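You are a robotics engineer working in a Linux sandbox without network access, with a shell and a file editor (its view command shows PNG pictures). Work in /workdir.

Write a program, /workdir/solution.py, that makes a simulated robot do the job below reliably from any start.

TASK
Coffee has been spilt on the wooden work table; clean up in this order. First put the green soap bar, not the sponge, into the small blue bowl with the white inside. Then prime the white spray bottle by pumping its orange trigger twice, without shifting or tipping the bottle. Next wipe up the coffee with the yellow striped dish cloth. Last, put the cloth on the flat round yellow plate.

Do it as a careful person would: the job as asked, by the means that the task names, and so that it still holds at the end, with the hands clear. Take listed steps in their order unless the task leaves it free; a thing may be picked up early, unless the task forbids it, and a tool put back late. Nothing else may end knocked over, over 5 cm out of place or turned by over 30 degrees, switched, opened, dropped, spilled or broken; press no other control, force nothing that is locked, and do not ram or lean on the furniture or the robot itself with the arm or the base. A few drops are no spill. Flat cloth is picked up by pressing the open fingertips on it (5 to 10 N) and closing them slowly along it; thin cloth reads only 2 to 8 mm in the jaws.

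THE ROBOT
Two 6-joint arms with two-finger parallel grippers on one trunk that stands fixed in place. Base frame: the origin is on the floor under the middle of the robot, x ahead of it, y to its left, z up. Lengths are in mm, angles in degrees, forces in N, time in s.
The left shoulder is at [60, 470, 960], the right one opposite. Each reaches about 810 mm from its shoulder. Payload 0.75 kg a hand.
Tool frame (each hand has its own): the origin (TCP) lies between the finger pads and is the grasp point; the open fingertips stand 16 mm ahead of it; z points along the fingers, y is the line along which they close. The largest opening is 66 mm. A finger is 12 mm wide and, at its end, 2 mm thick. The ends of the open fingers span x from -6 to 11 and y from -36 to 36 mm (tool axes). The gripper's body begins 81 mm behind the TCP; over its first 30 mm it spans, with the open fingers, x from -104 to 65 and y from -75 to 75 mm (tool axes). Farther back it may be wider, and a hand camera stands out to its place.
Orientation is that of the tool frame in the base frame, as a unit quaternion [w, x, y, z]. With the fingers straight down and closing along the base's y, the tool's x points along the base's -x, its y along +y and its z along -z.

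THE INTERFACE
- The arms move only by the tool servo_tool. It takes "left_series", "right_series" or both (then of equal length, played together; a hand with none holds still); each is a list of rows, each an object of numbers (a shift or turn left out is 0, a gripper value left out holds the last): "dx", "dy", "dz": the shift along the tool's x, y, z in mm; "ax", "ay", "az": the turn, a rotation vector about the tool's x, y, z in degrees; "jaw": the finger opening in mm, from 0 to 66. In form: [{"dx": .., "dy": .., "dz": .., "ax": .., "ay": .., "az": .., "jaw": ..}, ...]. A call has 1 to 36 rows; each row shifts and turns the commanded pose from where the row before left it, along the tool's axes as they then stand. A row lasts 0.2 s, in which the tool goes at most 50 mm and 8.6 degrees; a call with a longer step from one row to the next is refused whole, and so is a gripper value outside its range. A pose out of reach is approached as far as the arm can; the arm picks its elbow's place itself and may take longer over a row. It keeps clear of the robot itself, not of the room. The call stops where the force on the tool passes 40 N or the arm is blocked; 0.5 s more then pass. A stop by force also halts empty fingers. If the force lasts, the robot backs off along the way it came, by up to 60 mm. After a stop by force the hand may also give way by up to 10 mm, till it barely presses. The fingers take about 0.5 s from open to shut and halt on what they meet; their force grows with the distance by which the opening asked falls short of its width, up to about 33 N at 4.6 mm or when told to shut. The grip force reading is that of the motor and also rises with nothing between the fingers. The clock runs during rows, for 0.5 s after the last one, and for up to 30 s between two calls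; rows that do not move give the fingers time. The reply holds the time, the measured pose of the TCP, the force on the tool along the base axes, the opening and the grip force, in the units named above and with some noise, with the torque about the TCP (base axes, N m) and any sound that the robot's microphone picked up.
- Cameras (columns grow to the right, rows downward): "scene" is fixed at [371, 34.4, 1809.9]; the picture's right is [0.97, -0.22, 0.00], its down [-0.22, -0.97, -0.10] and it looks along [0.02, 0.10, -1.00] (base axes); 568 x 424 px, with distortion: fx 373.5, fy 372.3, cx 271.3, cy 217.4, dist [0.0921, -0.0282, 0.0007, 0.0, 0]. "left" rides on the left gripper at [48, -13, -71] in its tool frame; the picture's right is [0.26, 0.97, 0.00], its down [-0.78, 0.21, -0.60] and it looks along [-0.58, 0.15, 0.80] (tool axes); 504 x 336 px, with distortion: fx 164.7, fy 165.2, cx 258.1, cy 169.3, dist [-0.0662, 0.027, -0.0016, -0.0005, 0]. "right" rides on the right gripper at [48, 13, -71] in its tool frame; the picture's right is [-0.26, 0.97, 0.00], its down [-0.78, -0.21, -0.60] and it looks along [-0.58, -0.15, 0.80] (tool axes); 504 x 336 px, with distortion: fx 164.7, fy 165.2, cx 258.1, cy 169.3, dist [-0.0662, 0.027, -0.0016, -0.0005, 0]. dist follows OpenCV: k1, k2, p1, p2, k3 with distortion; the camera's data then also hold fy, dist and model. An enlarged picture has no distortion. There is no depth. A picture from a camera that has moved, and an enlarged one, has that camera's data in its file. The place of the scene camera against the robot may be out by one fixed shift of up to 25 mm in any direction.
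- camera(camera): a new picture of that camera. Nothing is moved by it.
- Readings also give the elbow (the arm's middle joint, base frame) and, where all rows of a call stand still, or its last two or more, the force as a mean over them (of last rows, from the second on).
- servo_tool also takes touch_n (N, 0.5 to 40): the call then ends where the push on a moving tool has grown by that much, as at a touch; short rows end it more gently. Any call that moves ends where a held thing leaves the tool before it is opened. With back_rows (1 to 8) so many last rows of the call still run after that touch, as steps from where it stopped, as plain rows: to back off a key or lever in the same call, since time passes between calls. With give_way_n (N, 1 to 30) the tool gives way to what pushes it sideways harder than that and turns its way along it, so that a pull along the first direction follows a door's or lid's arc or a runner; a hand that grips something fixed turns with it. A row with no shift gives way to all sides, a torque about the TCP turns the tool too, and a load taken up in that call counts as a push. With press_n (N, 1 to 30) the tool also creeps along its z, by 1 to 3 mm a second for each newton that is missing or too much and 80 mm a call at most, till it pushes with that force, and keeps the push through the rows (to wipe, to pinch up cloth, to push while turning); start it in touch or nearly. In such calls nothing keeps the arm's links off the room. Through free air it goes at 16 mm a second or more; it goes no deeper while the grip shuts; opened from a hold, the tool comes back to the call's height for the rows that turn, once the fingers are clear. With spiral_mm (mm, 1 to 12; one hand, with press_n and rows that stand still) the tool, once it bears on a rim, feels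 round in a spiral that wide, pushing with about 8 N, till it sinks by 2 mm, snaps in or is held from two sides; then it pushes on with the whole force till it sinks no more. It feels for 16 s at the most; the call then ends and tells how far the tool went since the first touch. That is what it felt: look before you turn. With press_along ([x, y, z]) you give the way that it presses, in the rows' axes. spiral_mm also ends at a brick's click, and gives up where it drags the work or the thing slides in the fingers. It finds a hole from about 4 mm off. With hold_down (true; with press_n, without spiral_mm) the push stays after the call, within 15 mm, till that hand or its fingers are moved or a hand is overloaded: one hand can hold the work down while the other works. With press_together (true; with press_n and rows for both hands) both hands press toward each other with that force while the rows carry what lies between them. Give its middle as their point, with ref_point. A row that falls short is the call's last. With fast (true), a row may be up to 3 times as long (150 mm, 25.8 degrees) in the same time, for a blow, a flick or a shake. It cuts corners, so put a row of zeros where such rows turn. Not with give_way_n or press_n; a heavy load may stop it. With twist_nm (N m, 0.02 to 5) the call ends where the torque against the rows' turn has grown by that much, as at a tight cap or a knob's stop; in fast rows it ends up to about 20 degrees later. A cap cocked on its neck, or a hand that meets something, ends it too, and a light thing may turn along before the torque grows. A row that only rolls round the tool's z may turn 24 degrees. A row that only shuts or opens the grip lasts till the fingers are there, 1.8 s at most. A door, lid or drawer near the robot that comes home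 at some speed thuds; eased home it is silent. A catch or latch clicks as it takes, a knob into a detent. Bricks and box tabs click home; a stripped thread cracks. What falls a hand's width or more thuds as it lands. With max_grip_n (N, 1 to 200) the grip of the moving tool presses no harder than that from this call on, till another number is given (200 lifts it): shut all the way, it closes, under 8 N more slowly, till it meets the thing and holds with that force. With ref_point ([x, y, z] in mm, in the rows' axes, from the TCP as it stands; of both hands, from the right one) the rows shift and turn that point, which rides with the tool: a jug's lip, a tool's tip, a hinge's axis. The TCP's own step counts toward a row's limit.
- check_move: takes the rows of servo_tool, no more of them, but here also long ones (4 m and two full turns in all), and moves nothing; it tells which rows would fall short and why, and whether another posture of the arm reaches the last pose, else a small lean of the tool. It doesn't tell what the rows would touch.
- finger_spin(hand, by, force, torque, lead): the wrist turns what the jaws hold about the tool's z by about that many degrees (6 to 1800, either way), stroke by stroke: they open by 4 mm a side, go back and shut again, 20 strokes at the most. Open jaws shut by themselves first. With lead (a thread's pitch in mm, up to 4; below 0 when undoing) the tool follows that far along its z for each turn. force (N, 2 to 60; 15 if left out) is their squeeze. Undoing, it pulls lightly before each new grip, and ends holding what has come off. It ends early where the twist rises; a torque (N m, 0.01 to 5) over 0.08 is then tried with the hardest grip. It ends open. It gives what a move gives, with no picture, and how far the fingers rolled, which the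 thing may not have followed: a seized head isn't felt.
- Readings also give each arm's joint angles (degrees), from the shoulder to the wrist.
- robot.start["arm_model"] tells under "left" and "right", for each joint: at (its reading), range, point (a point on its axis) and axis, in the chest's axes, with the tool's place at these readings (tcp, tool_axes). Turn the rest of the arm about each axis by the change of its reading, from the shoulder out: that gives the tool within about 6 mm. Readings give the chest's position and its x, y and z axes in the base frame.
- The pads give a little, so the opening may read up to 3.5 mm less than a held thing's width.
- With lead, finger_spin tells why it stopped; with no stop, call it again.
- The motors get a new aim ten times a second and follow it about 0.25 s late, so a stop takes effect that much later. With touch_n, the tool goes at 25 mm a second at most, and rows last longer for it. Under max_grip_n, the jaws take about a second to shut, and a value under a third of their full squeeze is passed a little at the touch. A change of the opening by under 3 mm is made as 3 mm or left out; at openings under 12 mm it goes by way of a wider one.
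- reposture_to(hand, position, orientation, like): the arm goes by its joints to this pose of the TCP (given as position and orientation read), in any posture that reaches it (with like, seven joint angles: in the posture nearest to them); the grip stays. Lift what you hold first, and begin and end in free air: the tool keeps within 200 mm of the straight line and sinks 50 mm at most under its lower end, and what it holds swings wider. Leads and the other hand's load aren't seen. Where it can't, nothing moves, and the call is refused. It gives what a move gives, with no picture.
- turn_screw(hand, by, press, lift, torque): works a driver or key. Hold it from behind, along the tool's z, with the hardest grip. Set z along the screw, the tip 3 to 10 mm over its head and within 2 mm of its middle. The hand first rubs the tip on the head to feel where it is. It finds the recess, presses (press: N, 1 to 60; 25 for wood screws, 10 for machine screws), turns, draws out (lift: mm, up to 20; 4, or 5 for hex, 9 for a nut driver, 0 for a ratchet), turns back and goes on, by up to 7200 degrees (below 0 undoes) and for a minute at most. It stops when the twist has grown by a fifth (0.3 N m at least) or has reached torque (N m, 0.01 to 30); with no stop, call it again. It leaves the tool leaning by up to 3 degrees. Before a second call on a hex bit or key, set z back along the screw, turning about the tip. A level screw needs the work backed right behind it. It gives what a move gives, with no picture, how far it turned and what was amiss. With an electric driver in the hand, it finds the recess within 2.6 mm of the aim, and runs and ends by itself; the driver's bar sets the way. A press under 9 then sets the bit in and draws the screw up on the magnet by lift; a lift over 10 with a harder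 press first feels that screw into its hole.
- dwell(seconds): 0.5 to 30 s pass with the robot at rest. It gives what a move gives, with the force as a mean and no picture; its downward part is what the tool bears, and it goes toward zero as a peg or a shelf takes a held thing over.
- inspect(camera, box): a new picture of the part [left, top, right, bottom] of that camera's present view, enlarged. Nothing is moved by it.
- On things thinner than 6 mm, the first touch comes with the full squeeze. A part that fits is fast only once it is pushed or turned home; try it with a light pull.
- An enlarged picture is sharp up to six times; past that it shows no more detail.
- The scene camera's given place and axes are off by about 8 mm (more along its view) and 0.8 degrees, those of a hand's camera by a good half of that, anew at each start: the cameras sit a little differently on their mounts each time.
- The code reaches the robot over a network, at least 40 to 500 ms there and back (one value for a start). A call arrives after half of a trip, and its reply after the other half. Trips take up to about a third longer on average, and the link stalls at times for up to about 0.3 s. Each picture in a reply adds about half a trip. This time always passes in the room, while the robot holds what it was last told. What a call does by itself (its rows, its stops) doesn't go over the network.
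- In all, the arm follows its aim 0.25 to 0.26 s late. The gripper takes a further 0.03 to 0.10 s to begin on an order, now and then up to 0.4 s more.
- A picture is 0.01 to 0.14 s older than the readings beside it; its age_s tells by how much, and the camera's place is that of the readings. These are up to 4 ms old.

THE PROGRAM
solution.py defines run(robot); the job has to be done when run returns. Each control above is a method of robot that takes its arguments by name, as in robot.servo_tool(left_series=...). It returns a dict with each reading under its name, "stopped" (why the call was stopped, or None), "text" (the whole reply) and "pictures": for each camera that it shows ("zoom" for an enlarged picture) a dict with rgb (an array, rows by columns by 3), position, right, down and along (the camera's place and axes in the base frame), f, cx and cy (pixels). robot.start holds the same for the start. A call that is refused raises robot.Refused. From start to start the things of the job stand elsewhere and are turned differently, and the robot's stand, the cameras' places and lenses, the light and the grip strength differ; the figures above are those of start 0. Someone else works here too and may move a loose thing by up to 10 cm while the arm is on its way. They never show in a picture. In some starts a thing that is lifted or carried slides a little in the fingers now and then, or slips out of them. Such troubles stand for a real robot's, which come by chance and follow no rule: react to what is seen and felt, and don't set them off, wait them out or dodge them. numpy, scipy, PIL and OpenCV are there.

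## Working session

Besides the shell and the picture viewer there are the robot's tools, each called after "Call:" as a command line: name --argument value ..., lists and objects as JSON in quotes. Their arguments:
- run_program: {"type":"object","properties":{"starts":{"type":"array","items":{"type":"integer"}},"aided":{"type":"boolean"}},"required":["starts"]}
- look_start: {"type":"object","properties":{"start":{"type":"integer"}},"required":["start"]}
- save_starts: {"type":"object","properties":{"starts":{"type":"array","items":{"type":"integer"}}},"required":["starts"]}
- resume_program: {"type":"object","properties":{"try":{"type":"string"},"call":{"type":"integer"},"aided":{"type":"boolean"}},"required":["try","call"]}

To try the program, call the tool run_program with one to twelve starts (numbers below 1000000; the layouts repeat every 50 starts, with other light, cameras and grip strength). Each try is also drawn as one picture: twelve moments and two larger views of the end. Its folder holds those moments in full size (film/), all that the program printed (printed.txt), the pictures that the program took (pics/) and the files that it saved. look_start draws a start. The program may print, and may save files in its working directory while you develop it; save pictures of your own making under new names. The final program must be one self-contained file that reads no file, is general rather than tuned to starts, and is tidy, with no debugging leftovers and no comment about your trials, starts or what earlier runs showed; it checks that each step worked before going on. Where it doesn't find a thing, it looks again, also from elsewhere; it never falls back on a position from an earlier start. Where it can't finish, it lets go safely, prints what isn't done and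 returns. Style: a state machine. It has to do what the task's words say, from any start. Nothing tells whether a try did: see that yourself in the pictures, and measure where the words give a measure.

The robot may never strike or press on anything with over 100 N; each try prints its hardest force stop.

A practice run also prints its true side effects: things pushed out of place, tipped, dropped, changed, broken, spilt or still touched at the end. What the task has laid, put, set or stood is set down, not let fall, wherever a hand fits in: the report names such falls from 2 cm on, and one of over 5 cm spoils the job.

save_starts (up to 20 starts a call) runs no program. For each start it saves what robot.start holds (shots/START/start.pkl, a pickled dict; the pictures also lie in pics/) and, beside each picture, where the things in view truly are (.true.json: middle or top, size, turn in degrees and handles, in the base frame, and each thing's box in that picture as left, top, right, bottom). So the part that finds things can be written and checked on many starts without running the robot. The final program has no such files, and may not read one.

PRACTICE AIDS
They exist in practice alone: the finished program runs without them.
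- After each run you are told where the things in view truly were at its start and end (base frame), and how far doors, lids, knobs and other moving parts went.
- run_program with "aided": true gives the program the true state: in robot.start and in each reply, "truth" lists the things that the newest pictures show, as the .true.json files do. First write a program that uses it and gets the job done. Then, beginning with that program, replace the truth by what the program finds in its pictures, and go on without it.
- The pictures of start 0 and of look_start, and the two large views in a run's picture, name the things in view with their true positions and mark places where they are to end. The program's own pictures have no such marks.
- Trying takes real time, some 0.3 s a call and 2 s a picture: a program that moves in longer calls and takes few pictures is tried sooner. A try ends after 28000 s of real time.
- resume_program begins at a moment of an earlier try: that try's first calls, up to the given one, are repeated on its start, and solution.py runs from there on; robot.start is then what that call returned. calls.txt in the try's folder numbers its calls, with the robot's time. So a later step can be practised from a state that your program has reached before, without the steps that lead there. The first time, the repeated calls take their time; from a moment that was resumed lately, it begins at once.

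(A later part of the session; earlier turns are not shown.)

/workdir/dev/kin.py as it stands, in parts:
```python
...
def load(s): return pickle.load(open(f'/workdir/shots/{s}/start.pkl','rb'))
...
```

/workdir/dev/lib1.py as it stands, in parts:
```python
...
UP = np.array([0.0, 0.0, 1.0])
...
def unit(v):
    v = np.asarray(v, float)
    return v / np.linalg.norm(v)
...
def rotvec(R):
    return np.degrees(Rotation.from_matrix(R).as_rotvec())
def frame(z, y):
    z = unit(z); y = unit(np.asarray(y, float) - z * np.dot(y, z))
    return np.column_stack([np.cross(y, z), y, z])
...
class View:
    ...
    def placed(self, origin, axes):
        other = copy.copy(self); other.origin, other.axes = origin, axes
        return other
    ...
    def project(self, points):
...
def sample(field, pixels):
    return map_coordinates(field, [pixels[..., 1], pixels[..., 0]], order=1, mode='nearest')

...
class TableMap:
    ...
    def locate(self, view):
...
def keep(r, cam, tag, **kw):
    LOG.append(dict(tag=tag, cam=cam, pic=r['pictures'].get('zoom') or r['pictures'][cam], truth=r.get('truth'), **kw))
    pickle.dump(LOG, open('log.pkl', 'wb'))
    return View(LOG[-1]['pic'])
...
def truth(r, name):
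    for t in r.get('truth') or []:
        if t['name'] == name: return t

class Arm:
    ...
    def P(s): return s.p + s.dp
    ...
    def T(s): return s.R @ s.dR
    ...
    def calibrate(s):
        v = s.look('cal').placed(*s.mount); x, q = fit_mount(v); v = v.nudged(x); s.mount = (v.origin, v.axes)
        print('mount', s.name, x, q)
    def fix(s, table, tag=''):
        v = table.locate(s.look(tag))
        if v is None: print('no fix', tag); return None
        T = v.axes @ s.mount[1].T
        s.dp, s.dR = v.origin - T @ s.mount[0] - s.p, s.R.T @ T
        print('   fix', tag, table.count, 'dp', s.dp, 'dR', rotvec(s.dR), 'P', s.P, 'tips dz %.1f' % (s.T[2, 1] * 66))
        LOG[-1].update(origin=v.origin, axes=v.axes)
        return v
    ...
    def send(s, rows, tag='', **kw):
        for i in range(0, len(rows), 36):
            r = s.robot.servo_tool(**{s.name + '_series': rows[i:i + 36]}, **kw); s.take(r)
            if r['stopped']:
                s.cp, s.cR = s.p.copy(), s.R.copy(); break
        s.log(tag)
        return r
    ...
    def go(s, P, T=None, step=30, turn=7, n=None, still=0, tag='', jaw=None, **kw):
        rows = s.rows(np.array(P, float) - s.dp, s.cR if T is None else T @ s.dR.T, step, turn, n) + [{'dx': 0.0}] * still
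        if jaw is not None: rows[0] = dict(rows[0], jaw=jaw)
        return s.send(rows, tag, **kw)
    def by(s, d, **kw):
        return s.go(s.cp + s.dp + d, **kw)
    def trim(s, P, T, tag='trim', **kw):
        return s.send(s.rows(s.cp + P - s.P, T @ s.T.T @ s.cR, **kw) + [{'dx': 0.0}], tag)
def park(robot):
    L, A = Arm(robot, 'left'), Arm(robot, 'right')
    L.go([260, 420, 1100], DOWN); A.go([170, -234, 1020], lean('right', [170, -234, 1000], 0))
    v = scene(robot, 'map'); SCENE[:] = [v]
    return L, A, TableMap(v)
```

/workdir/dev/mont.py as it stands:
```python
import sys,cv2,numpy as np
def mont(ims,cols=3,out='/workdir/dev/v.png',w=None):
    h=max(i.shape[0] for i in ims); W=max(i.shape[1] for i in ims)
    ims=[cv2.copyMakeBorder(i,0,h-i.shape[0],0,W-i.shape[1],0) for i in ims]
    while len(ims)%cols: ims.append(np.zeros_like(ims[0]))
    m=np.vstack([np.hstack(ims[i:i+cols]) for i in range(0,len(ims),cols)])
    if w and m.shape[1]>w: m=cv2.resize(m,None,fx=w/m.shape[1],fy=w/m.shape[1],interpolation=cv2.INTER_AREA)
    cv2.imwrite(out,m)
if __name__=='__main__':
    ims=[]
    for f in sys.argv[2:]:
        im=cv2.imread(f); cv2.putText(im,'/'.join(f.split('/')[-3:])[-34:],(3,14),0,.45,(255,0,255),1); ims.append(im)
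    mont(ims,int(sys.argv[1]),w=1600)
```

Call:
resume_program --try "009_start2" --call 22 --aided true

```text
start 2: the program ran to its end; ended at 44 s after 11 calls; force stops 0; side effects: dish cloth is still touched; picture: runs/010_start2/film.png
truly, at the start (base frame, mm): olive oil soap bar middle [520.0, 320.0, 884.0], turned -90.0 degrees; grater bowl top [429.0, 152.0, 867.0], turned 0.0 degrees; spray bottle trigger middle [590.0, 81.0, 1085.0], turned to -0.0 degrees (shut 0.0, open 20.0); dish cloth middle [510.0, -167.0, 862.0], its own corners [[398.0, -117.0, 861.0], [399.0, -118.0, 863.0], [614.0, -113.0, 863.0], [616.0, -111.0, 861.0]], 54% lying open; side plate middle [520.0, 320.0, 869.0], turned -90.0 degrees; green olive middle [473.0, 750.0, 876.0], turned 32.0 degrees; green olive middle [493.0, 723.0, 876.0], turned -25.0 degrees; green olive middle [501.0, 763.0, 876.0], turned 83.0 degrees; green olive middle [514.0, 739.0, 876.0], turned -47.0 degrees; olive dish middle [510.0, 750.0, 875.0], turned 90.0 degrees; green olive middle [517.0, 786.0, 876.0], turned -61.0 degrees; small blue bowl middle [429.0, 152.0, 891.0], turned 0.0 degrees; green olive middle [540.0, 743.0, 876.0], turned 70.0 degrees; green olive middle [542.0, 770.0, 876.0], turned 102.0 degrees; almond middle [490.0, 593.0, 875.0], turned -145.0 degrees; almond middle [472.0, 562.0, 875.0], turned -21.0 degrees
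truly, at the end (base frame, mm): olive oil soap bar middle [520.0, 320.0, 884.0], turned -90.0 degrees; grater bowl top [429.0, 152.0, 867.0], turned 0.0 degrees; spray bottle trigger middle [590.0, 81.0, 1085.0], turned to -0.0 degrees (shut 0.0, open 20.0); dish cloth middle [522.0, -130.0, 870.0], its own corners [[420.0, -171.0, 861.0], [421.0, -172.0, 863.0], [560.0, -34.0, 863.0], [559.0, -31.0, 861.0]], 33% lying open; side plate middle [520.0, 320.0, 869.0], turned -90.0 degrees; spray bottle middle [590.0, 117.0, 995.0], turned 90.0 degrees; work table right drawer middle [590.0, 95.0, 731.0], slid to 0.0 (shut 0.0, open 340.0); small blue bowl middle [429.0, 152.0, 891.0], turned 0.0 degrees; almond middle [465.0, 533.0, 875.0], turned 95.0 degrees; almond middle [472.0, 562.0, 875.0], turned -21.0 degrees; almond middle [497.0, 516.0, 875.0], turned 64.0 degrees; almond middle [509.0, 559.0, 875.0], turned -54.0 degrees; almond middle [530.0, 518.0, 875.0], turned 74.0 degrees; almond dish middle [510.0, 550.0, 877.0], turned 90.0 degrees; almond middle [490.0, 593.0, 875.0], turned -145.0 degrees; sponge middle [770.0, 140.0, 876.0]
truly, parts that move: spray bottle trigger turns from 0 (shut) to 20 (open) degrees: -0 at the start, -0 to -0 on the way, -0 at the end; work table right drawer slides from 0 (shut) to 340 (open) mm: 0 at the start, 0 to 0 on the way, 0 at the end
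  35.1 r slide P=[ 520.6 -135.7  880.1] e=[ 1.3 -0.1  4.2] rot=[ 0.8  0.2 -0.4] F=[7.8 5.6 6.2] q=[ 35.  28.  91.   9.  30. -22.] jaw=3.4 g=33.2 
  37.0 r slide P=[521.2 -79.9 880.9] e=[-1.8 -3.   8.3] rot=[ 0.3  0.2 -0.2] F=[-10.2 -10.5   5.5] q=[ 40.  32.  88.   5.  21. -15.] jaw=3.4 g=33.5 
  39.8 r slide P=[526.9  19.9 881. ] e=[ 3.9 -3.2 10.4] rot=[ 0.5 -0.3 -0.3] F=[-12.9 -18.4   3.5] q=[48. 46. 63. -6. 32.  1.] jaw=3.4 g=32.7 
  43.6 r slide P=[ 521.6 -127.   879.9] e=[-1.4  9.9  9.3] rot=[ 1.3 -0.3  0.3] F=[12.3 10.9  5.8] q=[ 35.  27.  97.  20.  17. -33.] jaw=3.4 g=33.0 
{'name': 'dish cloth', 'centre': [522.0, -130.0, 870.0], 'corners': [[617.0, -82.0, 863.0], [559.0, -31.0, 861.0], [420.0, -171.0, 861.0], [507.0, -235.0, 861.0]], 'top_z': 896.0, 'own_corners': [[420.0, -171.0, 861.0], [421.0, -172.0, 863.0], [560.0, -33.0, 863.0], [559.0, -31.0, 861.0]], 'lies_open': 0.33}
```

```bash
cd /workdir && ls runs/010_start2/pics; python3 dev/mont.py 3 $(ls runs/010_start2/pics/*zoom*.png) $(ls runs/010_start2/pics/*right.png | tail -1)
```

```text
029_scene.json
029_scene.png
030_zoom.json
030_zoom.png
032_zoom.json
032_zoom.png
035_zoom.json
035_zoom.png
037_zoom.json
037_zoom.png
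040_zoom.json
040_zoom.png
041_right.json
041_right.png
```

View /workdir/dev/v.png

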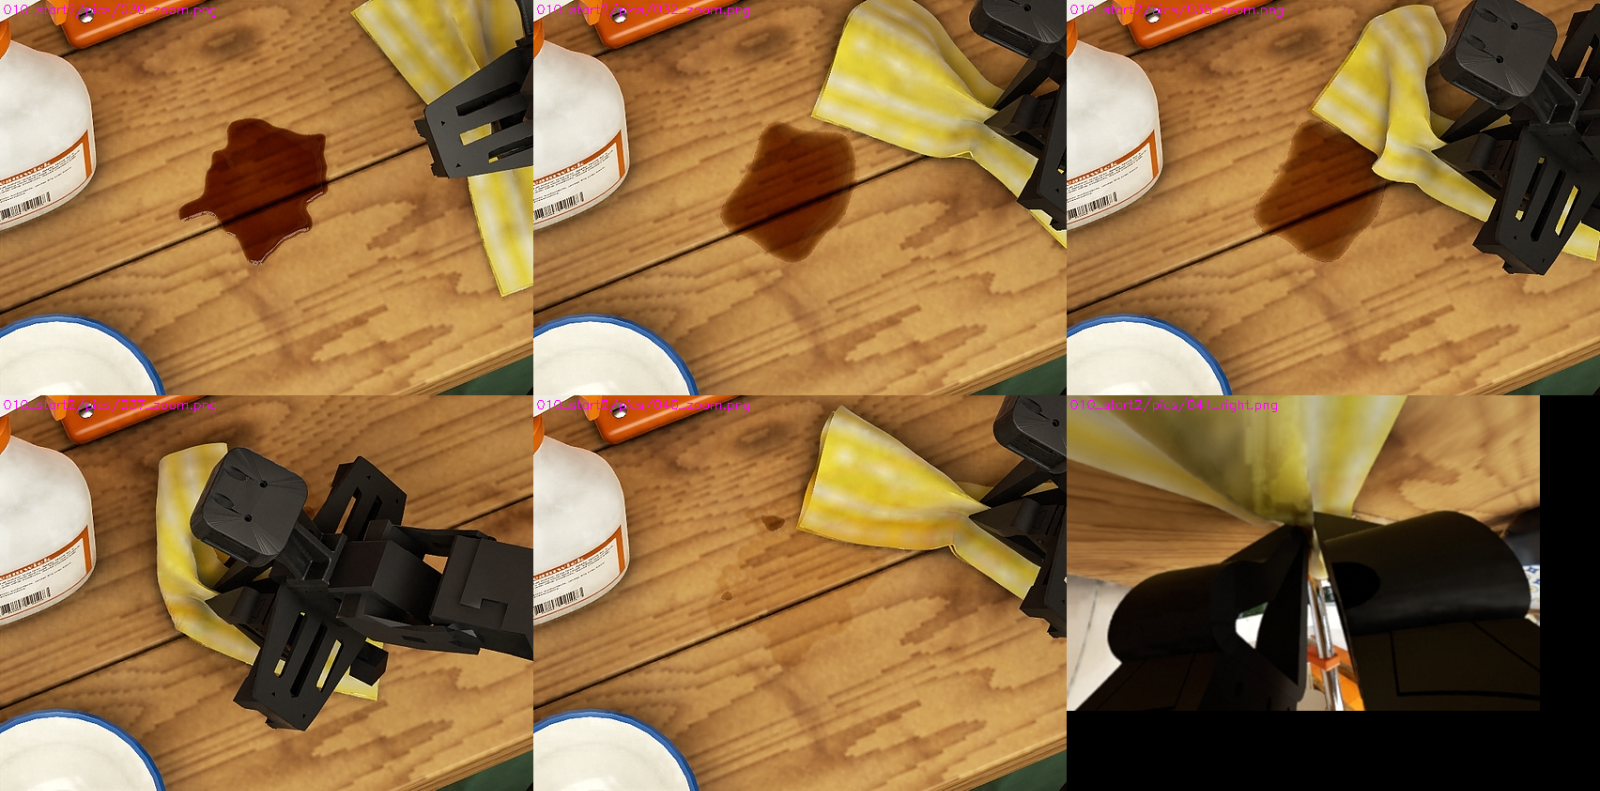

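```bash
cd /workdir && cat dev/e4.py; cat runs/008_start0/printed.txt; ls runs/008_start0/pics | grep png; python3 dev/mont.py 3 $(ls runs/008_start0/pics/*.png | tail -6)
```

```text
def run(robot):
    A = Arm(robot, 'right'); L = Arm(robot, 'left')
    A.go([300, -100, 1150], DOWN, still=1)
    A.calibrate()
    T = frame([0.3, -0.3, -1], [1, 1, 0])
    A.go([330, -130, 1150], T, still=1); A.look('a')
    L.go([330, 330, 1150], DOWN)
    L.calibrate()
    for P, z, y in (([380, 200, 1200], [0.3, -1, -0.9], [1, .3, 0]), ([420, 150, 1250], [0.5, -1, -0.3], [1, .5, 0]), ([300, 150, 1300], [0.3, -1, -0.5], [1, .3, 0])):
        L.go(P, frame(z, y), still=1); L.look('b')
    scene(robot)
   1.7 r  P=[ 302.6  -95.1 1139.9] e=[  2.6   4.9 -10.1] rot=[-1.1  0.9  0.1] F=[ 0.2  0.7 -7.7] q=[ 57.  26.  38.   0. 118.  57.] jaw=66.1 g=0.0 
mount right [ 5.7  3.6 -2.   0.  -0.   0.3] 1.0
   4.8 r  P=[ 329.1 -131.1 1152.2] e=[-0.9 -1.1  2.2] rot=[ 0.5 -0.   0.5] F=[ -7.3 -14.4 -12.4] q=[ 61.  23.  42. -25. 118.  95.] jaw=66.1 g=0.1 
   7.1 l  P=[ 329.8  327.8 1140.8] e=[-0.2 -2.2 -9.2] rot=[0.6 1.3 0.2] F=[ 1.  -0.6 -8.2] q=[ 28.  -8.  83.   0. 106.  28.] jaw=66.1 g=0.0 
mount left [-10.2   3.3   5.8  -0.   -0.1  -0.1] 1.0
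  11.2 l  P=[ 375.6  202.3 1201. ] e=[-4.4  2.3  1. ] rot=[0.2 0.  0. ] F=[-7.9  3.6 -4.9] q=[ 24. -10.  87.  37.  70. -52.] jaw=66.1 g=0.0 
  13.5 l  P=[ 416.9  153.1 1256.6] e=[-3.1  3.1  6.6] rot=[-0.1 -0.6 -0.2] F=[2.6 0.2 8.7] q=[ 28. -10.  92.  57.  42. -60.] jaw=66.1 g=0.1 
  16.0 l  P=[ 304.6  147.4 1287.9] e=[  4.6  -2.6 -12.1] rot=[1.1 1.1 0.4] F=[ 1.7  0.  -9.1] q=[ 38. -17.  85.  36.  60. -37.] jaw=66.1 g=0.1 
000_left.png
000_right.png
000_scene.png
002_right.png
004_right.png
007_left.png
010_left.png
012_left.png
014_left.png
016_scene.png
```

View /workdir/dev/v.png

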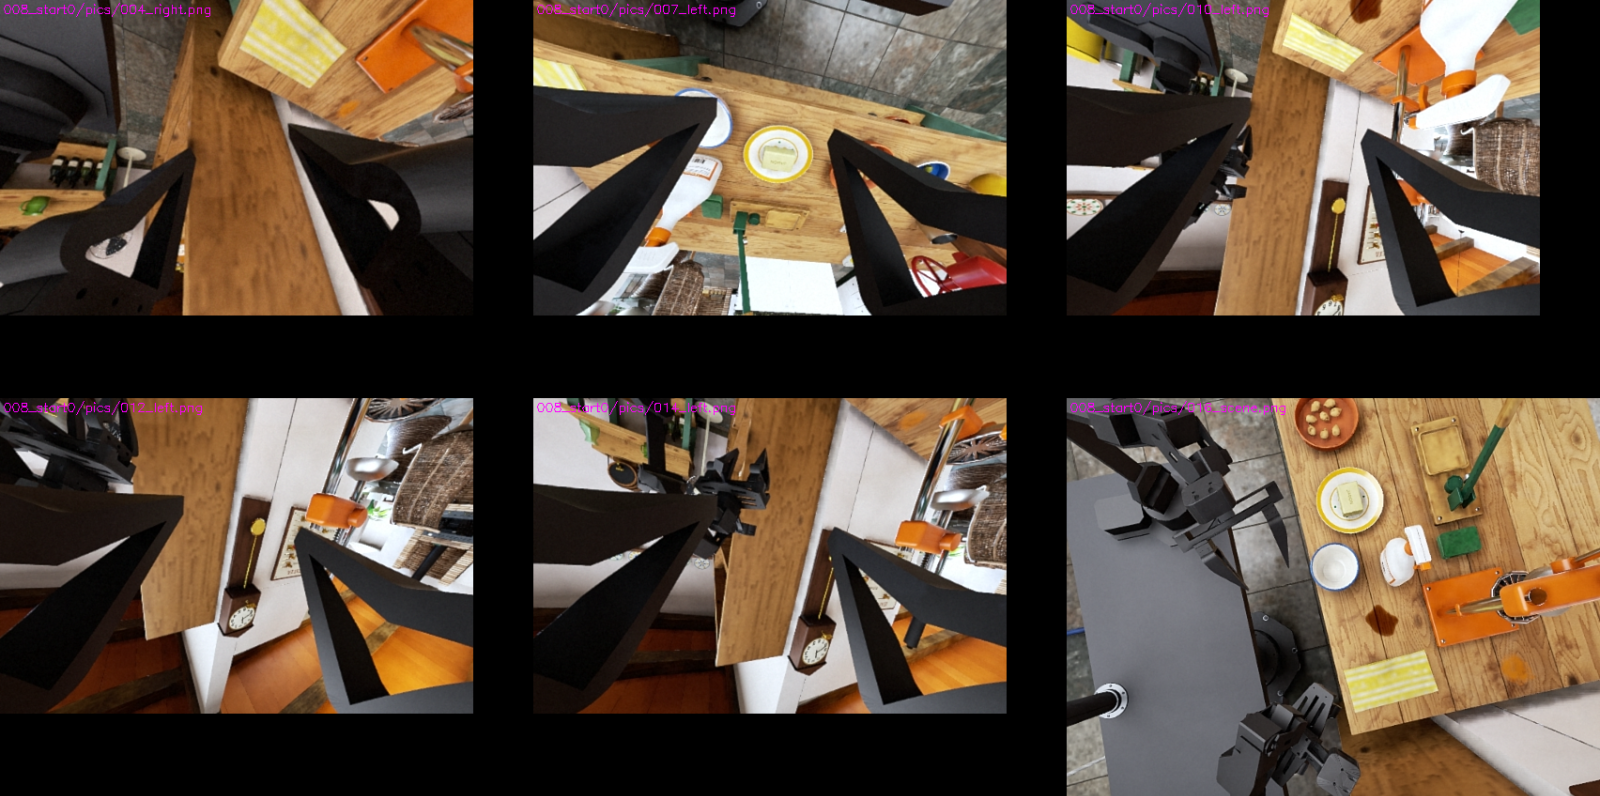

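```bash
cd /workdir && cat dev/e1.py dev/e2.py; cat runs/005_start0/printed.txt | cut -c1-220; ls runs/005_start0/pics | grep png; python3 dev/mont.py 3 $(ls runs/005_start0/pics/*.png | tail -6)
```

```text
def run(robot):
    L = Arm(robot, 'left')
    tr = np.array(truth(robot.start, 'spray bottle trigger')['handles'][0])
    c = tr + [0, 29, 0]
    L.go([330, 330, 1120], DOWN, tag='a')
    L.go(L.cp, tag='still', still=3)
    for i in range(4): L.go(L.cp + [0, 0, -5], tag='down5')
    for i in range(4): L.go(L.cp + [0, 0, 5], tag='up5')
    for i in range(4): L.go(L.cp + [2, 0, 0], tag='x2')
    for i in range(4): L.go(L.cp + [0, 2, 0], tag='y2')
    for i in range(4): L.go(L.cp + [0, -2, 0], tag='y-2')
    H = frame([1, 0, 0], [0, 1, 0])
    L.go(c + [-150, 0, 0], H, tag='H')
    snap(robot, 'left', 'H150')
    L.go(c + [-70, 0, 0], H, tag='H')
    snap(robot, 'left', 'H70')
    snap(robot, 'left', 'H70', [130, 80, 380, 300])
    snap(robot, 'scene')
    L.go(c + [-150, 0, 0], H, tag='H')
    L.go(c + [-150, 0, 0], frame([1, 0, 0], [0, 0, 1]), tag='H')
    H = frame([1, 0, 0], [0, -1, 0])
    L.go(c + [-150, 0, 0], H, tag='H')
    snap(robot, 'left', 'U150')
    L.go(c + [-70, 0, 0], H, tag='H')
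    snap(robot, 'left', 'U70')
    snap(robot, 'left', 'U70', [130, 80, 380, 300])
    snap(robot, 'scene')
def run(robot):
    A = Arm(robot, 'right'); L = Arm(robot, 'left')
    c = np.array(truth(robot.start, 'dish cloth')['centre'])
    k = c + [20, 157, 0]
    L.go([330, 330, 1120], DOWN)
    L.go([380, 100, 1000], frame([.3, -1, -.2], [1, 0, 0]) @ Rz(180) if False else frame([.5, -.8, -.3], [.8, .5, 0]))
    R = lean('right', c, 0)
    A.go(c + [0, 0, 120], R, tag='above')
    snap(robot, 'right', 'above')
    A.go(c + [0, 0, 40], R, tag='above')
    A.go(c + [0, 0, 28], R, tag='above')
    snap(robot, 'right', 'above')
    r = A.send([{'dx': 0.}] * 8, 'press', press_n=7); print(r['text'])
    snap(robot, 'right', 'pressed')
    r = A.send([{'jaw': float(j)} for j in np.linspace(62, 0, 16)] + [{'dx': 0.}] * 3, 'close', press_n=7); print(r['text'])
    snap(robot, 'right', 'closed')
    A.send([{'dz': -10.}] * 4, 'lift')
    snap(robot, 'right', 'lift40'); snap(robot, 'left')
    A.send([{'dz': -20.}] * 4, 'lift')
    snap(robot, 'right', 'lift120'); snap(robot, 'left')
    r = robot.camera(camera='scene'); print(truth(r, 'dish cloth'))
   1.5 l a p=[ 335.1  327.9 1118.2] e=[ 5.1 -2.1 -1.8] rot=[0.1 0.5 0.2] F=[14.3 -8.   8.1] q=[ 27.  -8.  88.   0. 101.  27.] jaw=66.1 g=0.1 
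   3.2 l still p=[ 334.5  329.2 1118.2] e=[ 4.5 -0.8 -1.8] rot=[0.1 0.7 0.2] F=[13.2 -8.8  7.3] q=[ 27.  -8.  88.   0. 101.  27.] jaw=66.1 g=0.1 
   4.2 l down5 p=[ 333.7  329.6 1113.3] e=[ 3.7 -0.4 -1.7] rot=[0.2 1.  0.2] F=[14.3 -7.3  8.9] q=[ 27.  -8.  89.   0. 100.  27.] jaw=66.1 g=0.1 
   5.2 l down5 p=[ 333.4  329.9 1107.9] e=[ 3.4 -0.1 -2.1] rot=[0.2 1.  0.2] F=[14.4 -8.2  9.6] q=[27. -9. 91.  0. 99. 27.] jaw=66.1 g=0.1 
   6.2 l down5 p=[ 334.2  329.6 1102.6] e=[ 4.2 -0.4 -2.4] rot=[0.2 0.9 0.2] F=[14.4 -6.2  9.1] q=[27. -9. 92.  0. 98. 27.] jaw=66.1 g=0.1 
   7.2 l down5 p=[ 333.7  329.5 1097.1] e=[ 3.7 -0.5 -2.9] rot=[0.2 1.  0.2] F=[15.2 -7.8  9. ] q=[27. -9. 93.  0. 97. 27.] jaw=66.1 g=0.1 
   8.2 l up5 p=[ 331.4  330.7 1098.1] e=[ 1.4  0.7 -6.9] rot=[0.5 1.4 0.2] F=[ 0.2  0.1 -9.3] q=[27. -9. 93.  0. 98. 27.] jaw=66.1 g=0.1 
   9.2 l up5 p=[ 331.2  330.5 1103.9] e=[ 1.2  0.5 -6.1] rot=[0.5 1.3 0.1] F=[ -1.1   1.6 -10. ] q=[27. -9. 92.  0. 99. 27.] jaw=66.1 g=0.0 
  10.2 l up5 p=[ 330.6  330.7 1108.3] e=[ 0.6  0.7 -6.7] rot=[0.3 1.3 0.1] F=[ -0.7   1.4 -10.2] q=[27. -9. 91.  0. 99. 27.] jaw=66.1 g=0.0 
  11.2 l up5 p=[ 330.7  330.8 1115.4] e=[ 0.7  0.8 -4.6] rot=[0.2 0.9 0.1] F=[-4.3  1.4 -9.6] q=[ 27.  -9.  90.   0. 100.  27.] jaw=66.1 g=0.1 
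  12.3 l x2 p=[ 331.3  330.1 1117.4] e=[-0.7  0.1 -2.6] rot=[0.  0.6 0.1] F=[ -6.8   3.  -10.5] q=[ 27.  -9.  89.   0. 100.  27.] jaw=66.1 g=0.1 
  13.3 l x2 p=[ 332.3  330.7 1120.1] e=[-1.7  0.7  0.1] rot=[-0.1  0.3  0.2] F=[ -8.8   3.3 -10.4] q=[ 27.  -9.  89.   0. 101.  27.] jaw=66.1 g=0.1 
  14.4 l x2 p=[ 333.2  331.6 1121.4] e=[-2.8  1.6  1.4] rot=[-0.1  0.1  0.2] F=[-11.6   5.  -11.4] q=[ 27.  -9.  88.   0. 101.  27.] jaw=66.1 g=0.0 
  15.4 l x2 p=[ 334.4  331.6 1121.3] e=[-3.6  1.6  1.3] rot=[-0.1  0.1  0.2] F=[-12.7   5.6 -10.8] q=[ 27.  -9.  88.   0. 101.  27.] jaw=66.1 g=0.1 
  16.4 l y2 p=[ 335.8  333.6 1121.5] e=[-2.2  1.6  1.5] rot=[-0.1  0.1  0.2] F=[-6.6  2.4 -5.4] q=[ 26.  -9.  88.   0. 101.  26.] jaw=66.1 g=0.1 
  17.5 l y2 p=[ 336.2  334.1 1121.6] e=[-1.8  0.1  1.6] rot=[-0.2  0.   0.2] F=[-4.8  1.3 -3.9] q=[ 26.  -9.  88.   0. 101.  26.] jaw=66.1 g=0.0 
  18.5 l y2 p=[ 337.5  336.2 1121.6] e=[-0.5  0.2  1.6] rot=[-0.2  0.   0.2] F=[ 3.8 -3.3  6.2] q=[ 26.  -9.  88.   0. 101.  26.] jaw=66.1 g=0.1 
  19.5 l y2 p=[ 338.3  338.  1121.5] e=[0.3 0.  1.5] rot=[-0.2  0.   0.2] F=[ 2.4 -2.6  5.8] q=[ 25.  -9.  88.   0. 101.  25.] jaw=66.1 g=0.1 
  20.6 l y-2 p=[ 338.3  338.1 1121.4] e=[0.3 2.1 1.4] rot=[-0.2  0.1  0.2] F=[2.3 0.1 2.4] q=[ 25.  -9.  88.   0. 101.  25.] jaw=66.1 g=0.1 
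  21.6 l y-2 p=[ 337.3  336.2 1121.1] e=[-0.7  2.2  1.1] rot=[-0.2  0.1  0.1] F=[ 3.9 -1.6  6.1] q=[ 26.  -9.  88.   0. 101.  26.] jaw=66.1 g=0.1 
  22.6 l y-2 p=[ 337.1  335.4 1121. ] e=[-0.9  3.4  1. ] rot=[-0.2  0.1  0.1] F=[-3.   2.5 -3.2] q=[ 26.  -9.  88.   0. 101.  26.] jaw=66.1 g=0.1 
  23.6 l y-2 p=[ 336.2  333.3 1121. ] e=[-1.8  3.3  1. ] rot=[-0.2  0.   0.1] F=[-1.7  2.6  0.7] q=[ 26.  -9.  88.   0. 101.  26.] jaw=66.1 g=0.0 
  27.0 l H p=[ 439.3  156.2 1082. ] e=[-0.7  3.2  2. ] rot=[-0.1  0.8  0.2] F=[-5.9 13.9  0.9] q=[  60.   10.  113. -106.   65.  126.] jaw=66.1 g=0.2 
  28.9 l H p=[ 516.   154.6 1080.7] e=[-4.   1.6  0.7] rot=[-0.3  0.2  0.3] F=[-11.4  12.2   0.3] q=[  51.   17.  102. -111.   57.  126.] jaw=66.1 g=0.0 
  31.7 l H p=[ 443.7  149.1 1070.7] e=[ 3.7 -3.9 -9.3] rot=[1.1 0.5 0. ] F=[  9.6 -14.1  -3.4] q=[  60.   12.  112. -107.   65.  127.] jaw=66.1 g=0.1 
  35.1 l H p=[ 441.8  150.8 1070.6] e=[ 1.8 -2.2 -9.4] rot=[0.9 0.7 0.2] F=[  6.2 -11.3  -5.9] q=[  60.   12.  112. -107.   66.   37.] jaw=66.1 g=0.1 
  38.7 l H p=[ 441.7  151.2 1070.9] e=[ 1.7 -1.8 -9.1] rot=[0.6 0.6 0.2] F=[ 6.3 -7.8 -4.9] q=[  60.   12.  112. -107.   66.  -53.] jaw=66.1 g=0.0 
  40.5 l H p=[ 516.7  155.1 1080.9] e=[-3.3  2.1  0.9] rot=[-0.4  0.2  0.4] F=[-11.2  12.1   0. ] q=[  51.   17.  102. -111.   57.  -54.] jaw=66.1 g=0.0 
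000_left.png
000_right.png
000_scene.png
029_left.png
031_left.png
032_zoom.png
033_scene.png
038_left.png
040_left.png
041_zoom.png
042_scene.png
```

View /workdir/dev/v.png

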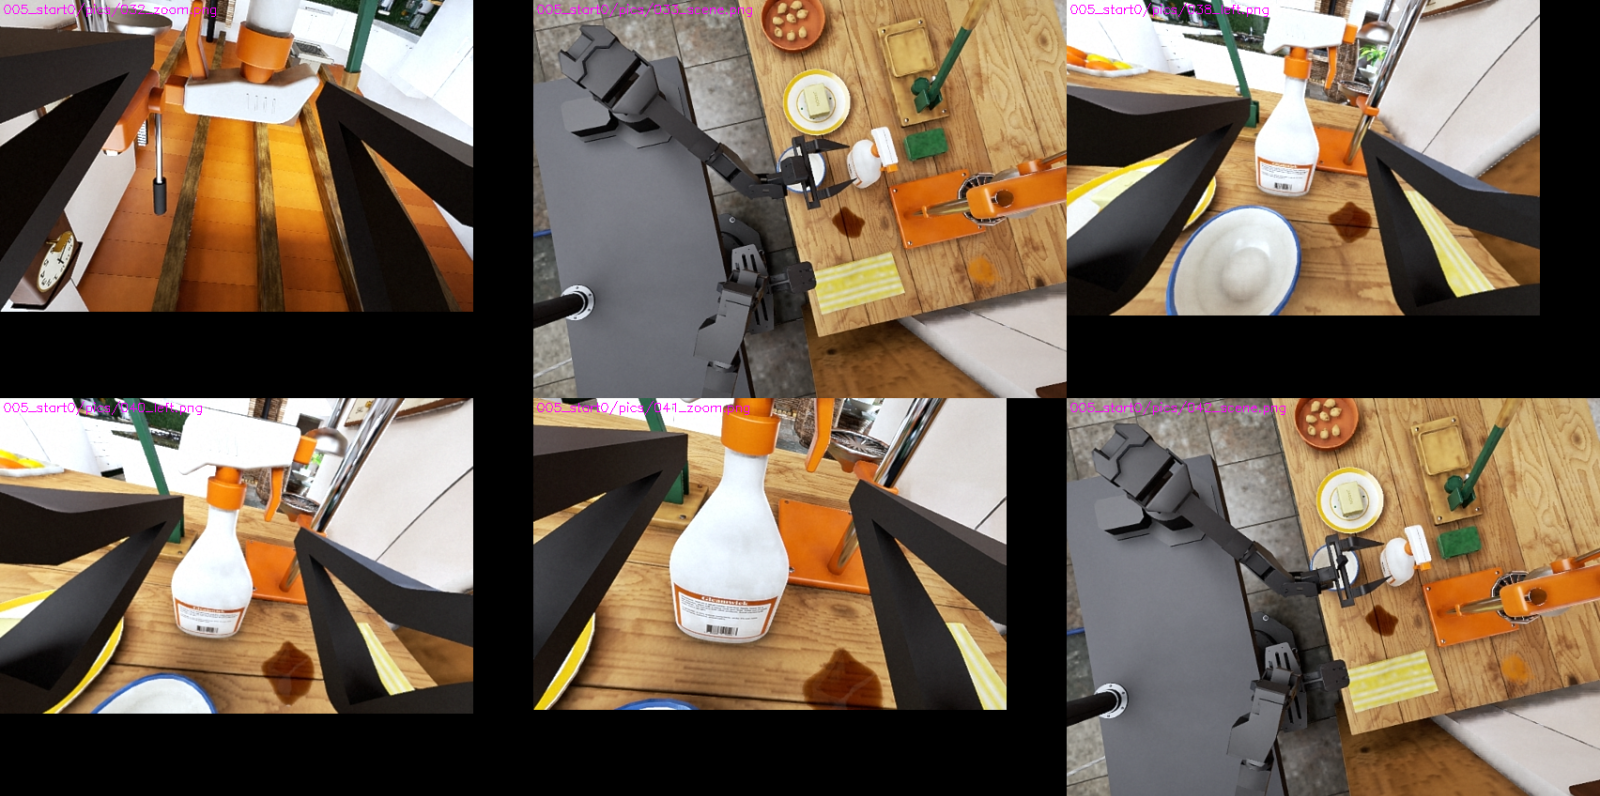

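```bash
cd /workdir && cat dev/a6.py | head -30; cat > dev/b1.py <<'E'
import sys,json; sys.path.insert(0,'/workdir/dev')
exec(open('/workdir/dev/lib1.py').read())
from mont import mont
def pic(path):
    d=json.load(open(path[:-4]+'.json')); d['rgb']=cv2.imread(path)[...,::-1].copy(); return d
def front(view,c,half=(80,60),res=0.25):
    ys=c[1]+half[0]-np.arange(int(2*half[0]/res))*res; zs=c[2]+half[1]-np.arange(int(2*half[1]/res))*res
    Y,Z=np.meshgrid(ys,zs); P=np.stack([np.full_like(Y,c[0]),Y,Z],-1)
    uv=view.project(P).astype(np.float32)
    return cv2.remap(view.rgb,uv[...,0],uv[...,1],cv2.INTER_CUBIC)
if __name__=='__main__':
    d='/workdir/runs/005_start0/pics/'
    S=View(pic(d+'000_scene.png')); M=TableMap(S)
    ims=[]
    for n in ('038_left','040_left'):
        v=View(pic(d+n+'.png')); w=M.locate(v); print(n,v.origin,None if w is None else (w.origin,M.count,rotvec(w.axes@v.axes.T)))
        for x in (585,595,605):
            im=front(w or v,[x,160,1080],res=.35)[...,::-1].copy()
            for z in range(1030,1140,10): cv2.line(im,(0,int((1140-z)/.35)),(8 if z%50 else 20,int((1140-z)/.35)),(255,0,255))
            ims.append(im)
    mont(ims,3)
E
python3 dev/b1.py
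```

```text
import sys,json; sys.path.insert(0,'/workdir/dev')
from vis0 import *; from mont import mont; from kin import load
def pic(f):
    p=json.load(open(f+'.json')); p={k:(np.array(v) if isinstance(v,list) else v) for k,v in p.items()}; p['rgb']=cv2.imread(f+'.png')[:,:,::-1].copy(); return p
if __name__=='__main__':
    ims=[ortho(pic(f),860,400,650,-240,80,1.6)[:,:,::-1].copy() for f in ['shots/2/pics/000_scene','runs/006_start2/pics/000_scene','runs/006_start2/pics/021_scene']]
    mont(ims,3)
038_left [ 370.7  162.9 1119.1] (array([ 383.1,  163.7, 1110.9]), np.int64(209), array([3.8, 1.2, 0.3]))
040_left [ 446.3  166.7 1128.5] (array([ 460.5,  167.2, 1121. ]), np.int64(197), array([3.7, 1.3, 0.3]))
```

View /workdir/dev/v.png

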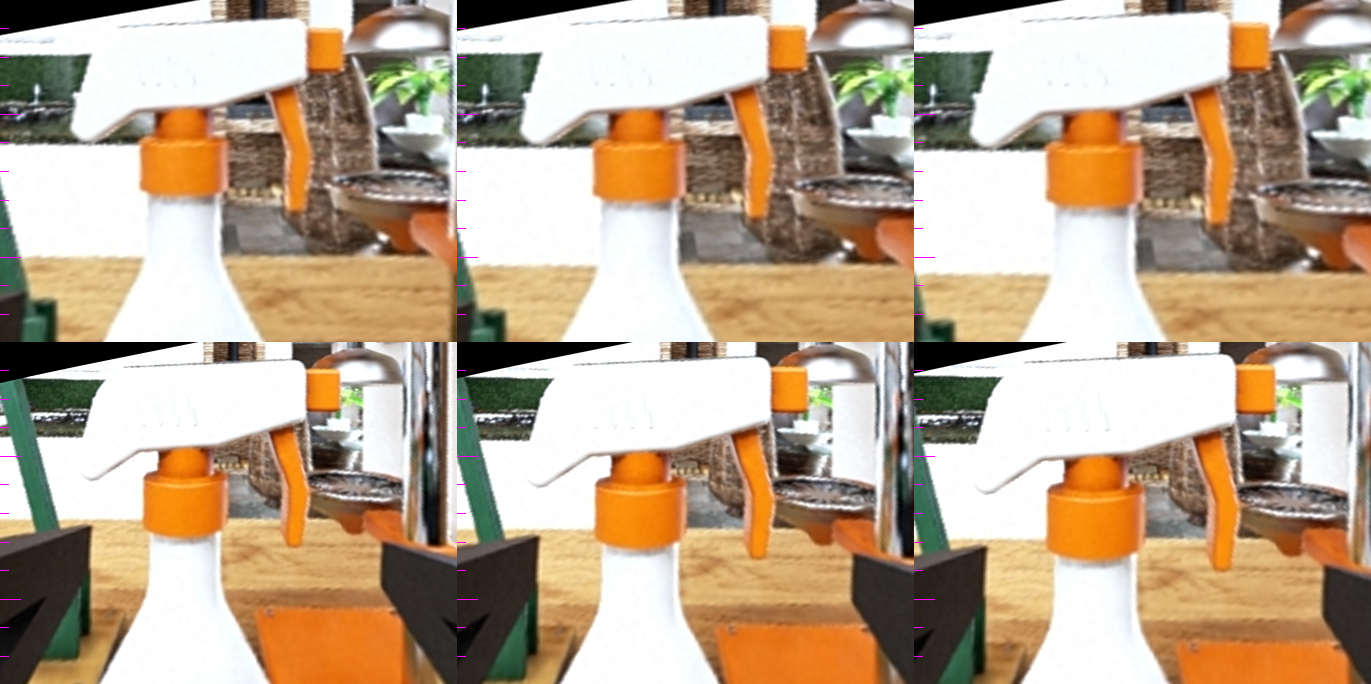

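```bash
cd /workdir && cat > dev/lib2.py <<'E'

def polyline(corners, spacing=3.0):
    points, normals = [], []
    for a, b in zip(corners, corners[1:]):
        a, b = np.array(a, float), np.array(b, float)
        n = max(1, int(np.linalg.norm(b - a) / spacing))
        points.append(a + (b - a) * ((np.arange(n) + .5) / n)[:, None])
        normals.append(np.tile(unit([b[1] - a[1], a[0] - b[0]]), (n, 1)))
    return np.concatenate(points), np.concatenate(normals)

def head_outline():
    """(forward, toward camera, up) from the middle of the collar's lower edge"""
    parts = [(0, [(16.4, 3), (16.4, 18)]), (0, [(-16.4, 18), (-16.4, 3)]),
             (6, [(38.3, -7), (44.7, -7), (46.4, 14), (39.5, 36)]), (-3, [(31, 33), (38.5, 13), (37.5, -5)]),
             (7, [(48, 44), (58.5, 44), (58.5, 58), (48, 58)])]
    points, normals = [], []
    for depth, corners in parts:
        p, n = polyline(corners, 2.0)
        points.append(np.insert(p, 1, depth, axis=1)); normals.append(np.insert(n, 1, 0, axis=1))
    a = np.radians(np.arange(-50, 51, 10))
    points.append(16.4 * np.c_[np.sin(a), np.cos(a), 0 * a]); normals.append(np.tile([0, 0, -1.0], (len(a), 1)))
    return np.concatenate(points), np.concatenate(normals)

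def orange(view):
    rgb = view.rgb.astype(np.float32)
    return np.clip(((rgb[..., 0] - rgb[..., 2]) / (rgb[..., 0] + rgb[..., 2] + 30) - 0.35) / 0.3, 0, 1)

def fit_head(view, guess, forward, spans=((24, 2), (4, 1), (1.5, .25))):
    points, normals = head_outline()
    side = np.cross(forward, UP); side *= np.sign(side @ (view.origin - guess))
    axes = np.array([forward, side, UP])
    points, normals = points @ axes, normals @ axes
    field = orange(view); x = np.array(guess, float)
    for reach, step in spans:
        mm = np.linalg.norm(x - view.origin) / view.K[0, 0]
        gap = max(step, mm)
        f = cv2.GaussianBlur(field, (0, 0), 0.6 * gap / mm)
        s = np.arange(-reach, reach + .01, step)
        grid = x + np.stack(np.meshgrid(s, s, s), -1).reshape(-1, 3) @ np.array([forward, 2 * unit(x - view.origin), UP])
        score = (sample(f, view.project(grid[:, None] + points - gap * normals)) - sample(f, view.project(grid[:, None] + points + gap * normals))).mean(1)
        x = grid[score.argmax()]
    return x, score.max()
E
cat > dev/b2.py <<'E'
from b1 import *
exec(open('/workdir/dev/lib2.py').read())
import time
d='/workdir/runs/005_start0/pics/'
S=View(pic(d+'000_scene.png')); M=TableMap(S)
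ims=[]
for n,z in (('038_left',None),('040_left',None),('040_left','041_zoom')):
    v=View(pic(d+n+'.png')); w=M.locate(v)
    if z:
        u=View(pic(d+z+'.png')); w=u.placed(w.origin,w.axes@v.axes.T@u.axes)
    t=time.time(); x,s=fit_head(w,np.array([590,170,1067.]),np.array([0,-1.,0])); print(x,s,time.time()-t)
    im=front(w,x+[0,-15,20],(60,50),res=.2)[...,::-1].copy()
    p,_=head_outline(); P=x+p@np.array([[0,-1,0],[-1,0,0],[0,0,1.]]); Q=w.origin+(P-w.origin)*((x[0]-w.origin[0])/(P[:,0]-w.origin[0]))[:,None]
    for q in Q: cv2.circle(im,(int((x[1]-15+60-q[1])/.2),int((x[2]+70-q[2])/.2)),1,(255,0,0),-1)
    ims.append(im)
mont(ims,3,w=1600)
E
cd dev; python3 b2.py
```

```text
[ 606.1  176.3 1071.6] 0.552956 0.1963646411895752
[ 603.   175.9 1071.5] 0.52997196 0.19539403915405273
[ 600.7  175.9 1072. ] 0.3231639 0.20213007926940918
```

View /workdir/dev/v.png

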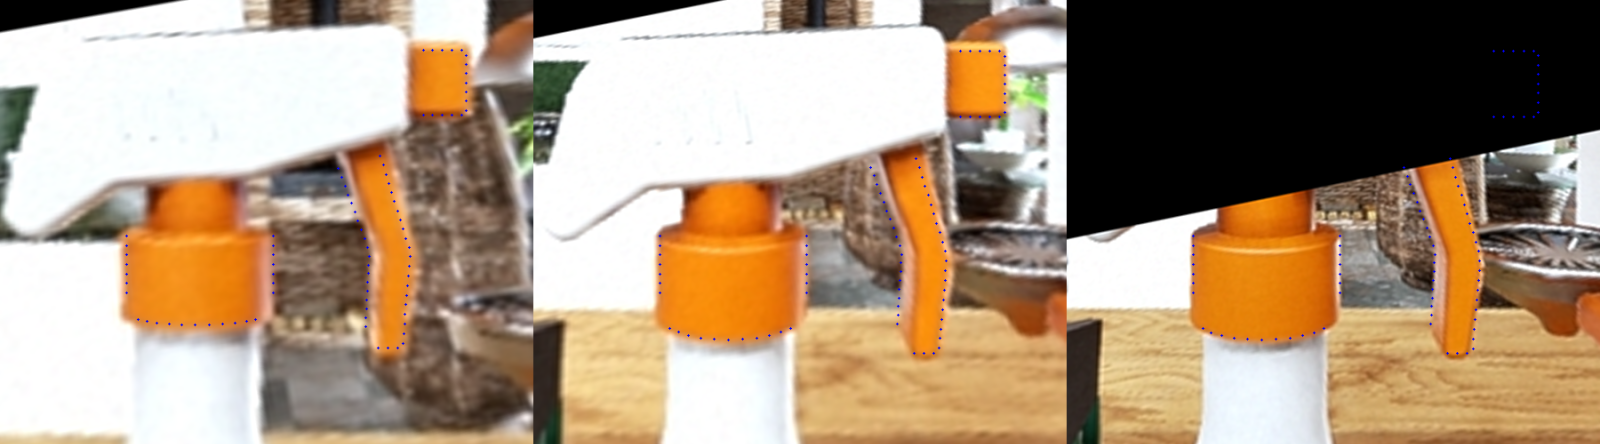

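```bash
cd /workdir && cat > dev/e6.py <<'E'
def state(robot, tag):
    r = robot.camera(camera='left'); keep(r, 'left', tag)
    b, t = truth(r, 'spray bottle'), truth(r, 'spray bottle trigger')
    print('      ', tag, b and (b['centre'], b['yaw'], b['tilt']), t and (t['now'], t['handles']))
def run(robot):
    L, A, M = park(robot)
    L.calibrate()
    f = np.array([0, -1., 0]); ax = np.array([1., 0, 0])
    c = np.array([590, 170, 1067.])
    H = frame(ax, f)
    L.go(c - 170 * ax + [0, 0, 30], frame(ax, UP)); L.go(c - 150 * ax + 15 * f, H, still=1)
    v = L.fix(M); c, q = fit_head(v, c + L.dp, f); print('head', c, q)
    goal = lambda back: c + 15 * f - 7 * UP - back * ax
    L.go(goal(90), H, still=1); v = L.fix(M); c, q = fit_head(v, c, f, ((4, 1), (1.5, .25))); print('head', c, q)
    L.trim(goal(65), H); L.trim(goal(50), H); v = L.fix(M); c, q = fit_head(v, c, f, ((4, 1), (1.5, .25))); print('head', c, q)
    for b in (42, 35, 29):
        L.trim(goal(b), H); print('   err', L.P - goal(b), rotvec(L.T @ H.T))
    v = L.fix(M); c2, q = fit_head(v, c, f, ((4, 1), (1.5, .25))); print('head', c2, q)
    for b in (23, 16, 10, 4):
        L.trim(goal(b), H); print('   err', L.P - goal(b), rotvec(L.T @ H.T))
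    state(robot, 'in')
    v = L.fix(M)
    if v: c2, q = fit_head(v, c, f, ((4, 1), (1.5, .25))); print('head', c2, q)
    g = goal(4)
    for j in (62, 58, 54, 50, 46, 42, 46, 50, 54, 58, 62, 66):
        want = g - f * max(0, 62 - max(j, 48)) / 2
        rows = L.rows(L.cp + want - L.P, L.cR); rows[0]['jaw'] = j
        r = L.send(rows + [{'dx': 0.}], f'jaw {j}'); print('   err', L.P - want)
        state(robot, j)
    print(r['text'])
    L.by(-60 * ax, step=10); state(robot, 'out')
E
cat dev/lib1.py dev/lib2.py dev/e6.py > solution.py
```

```text
(no output)
```

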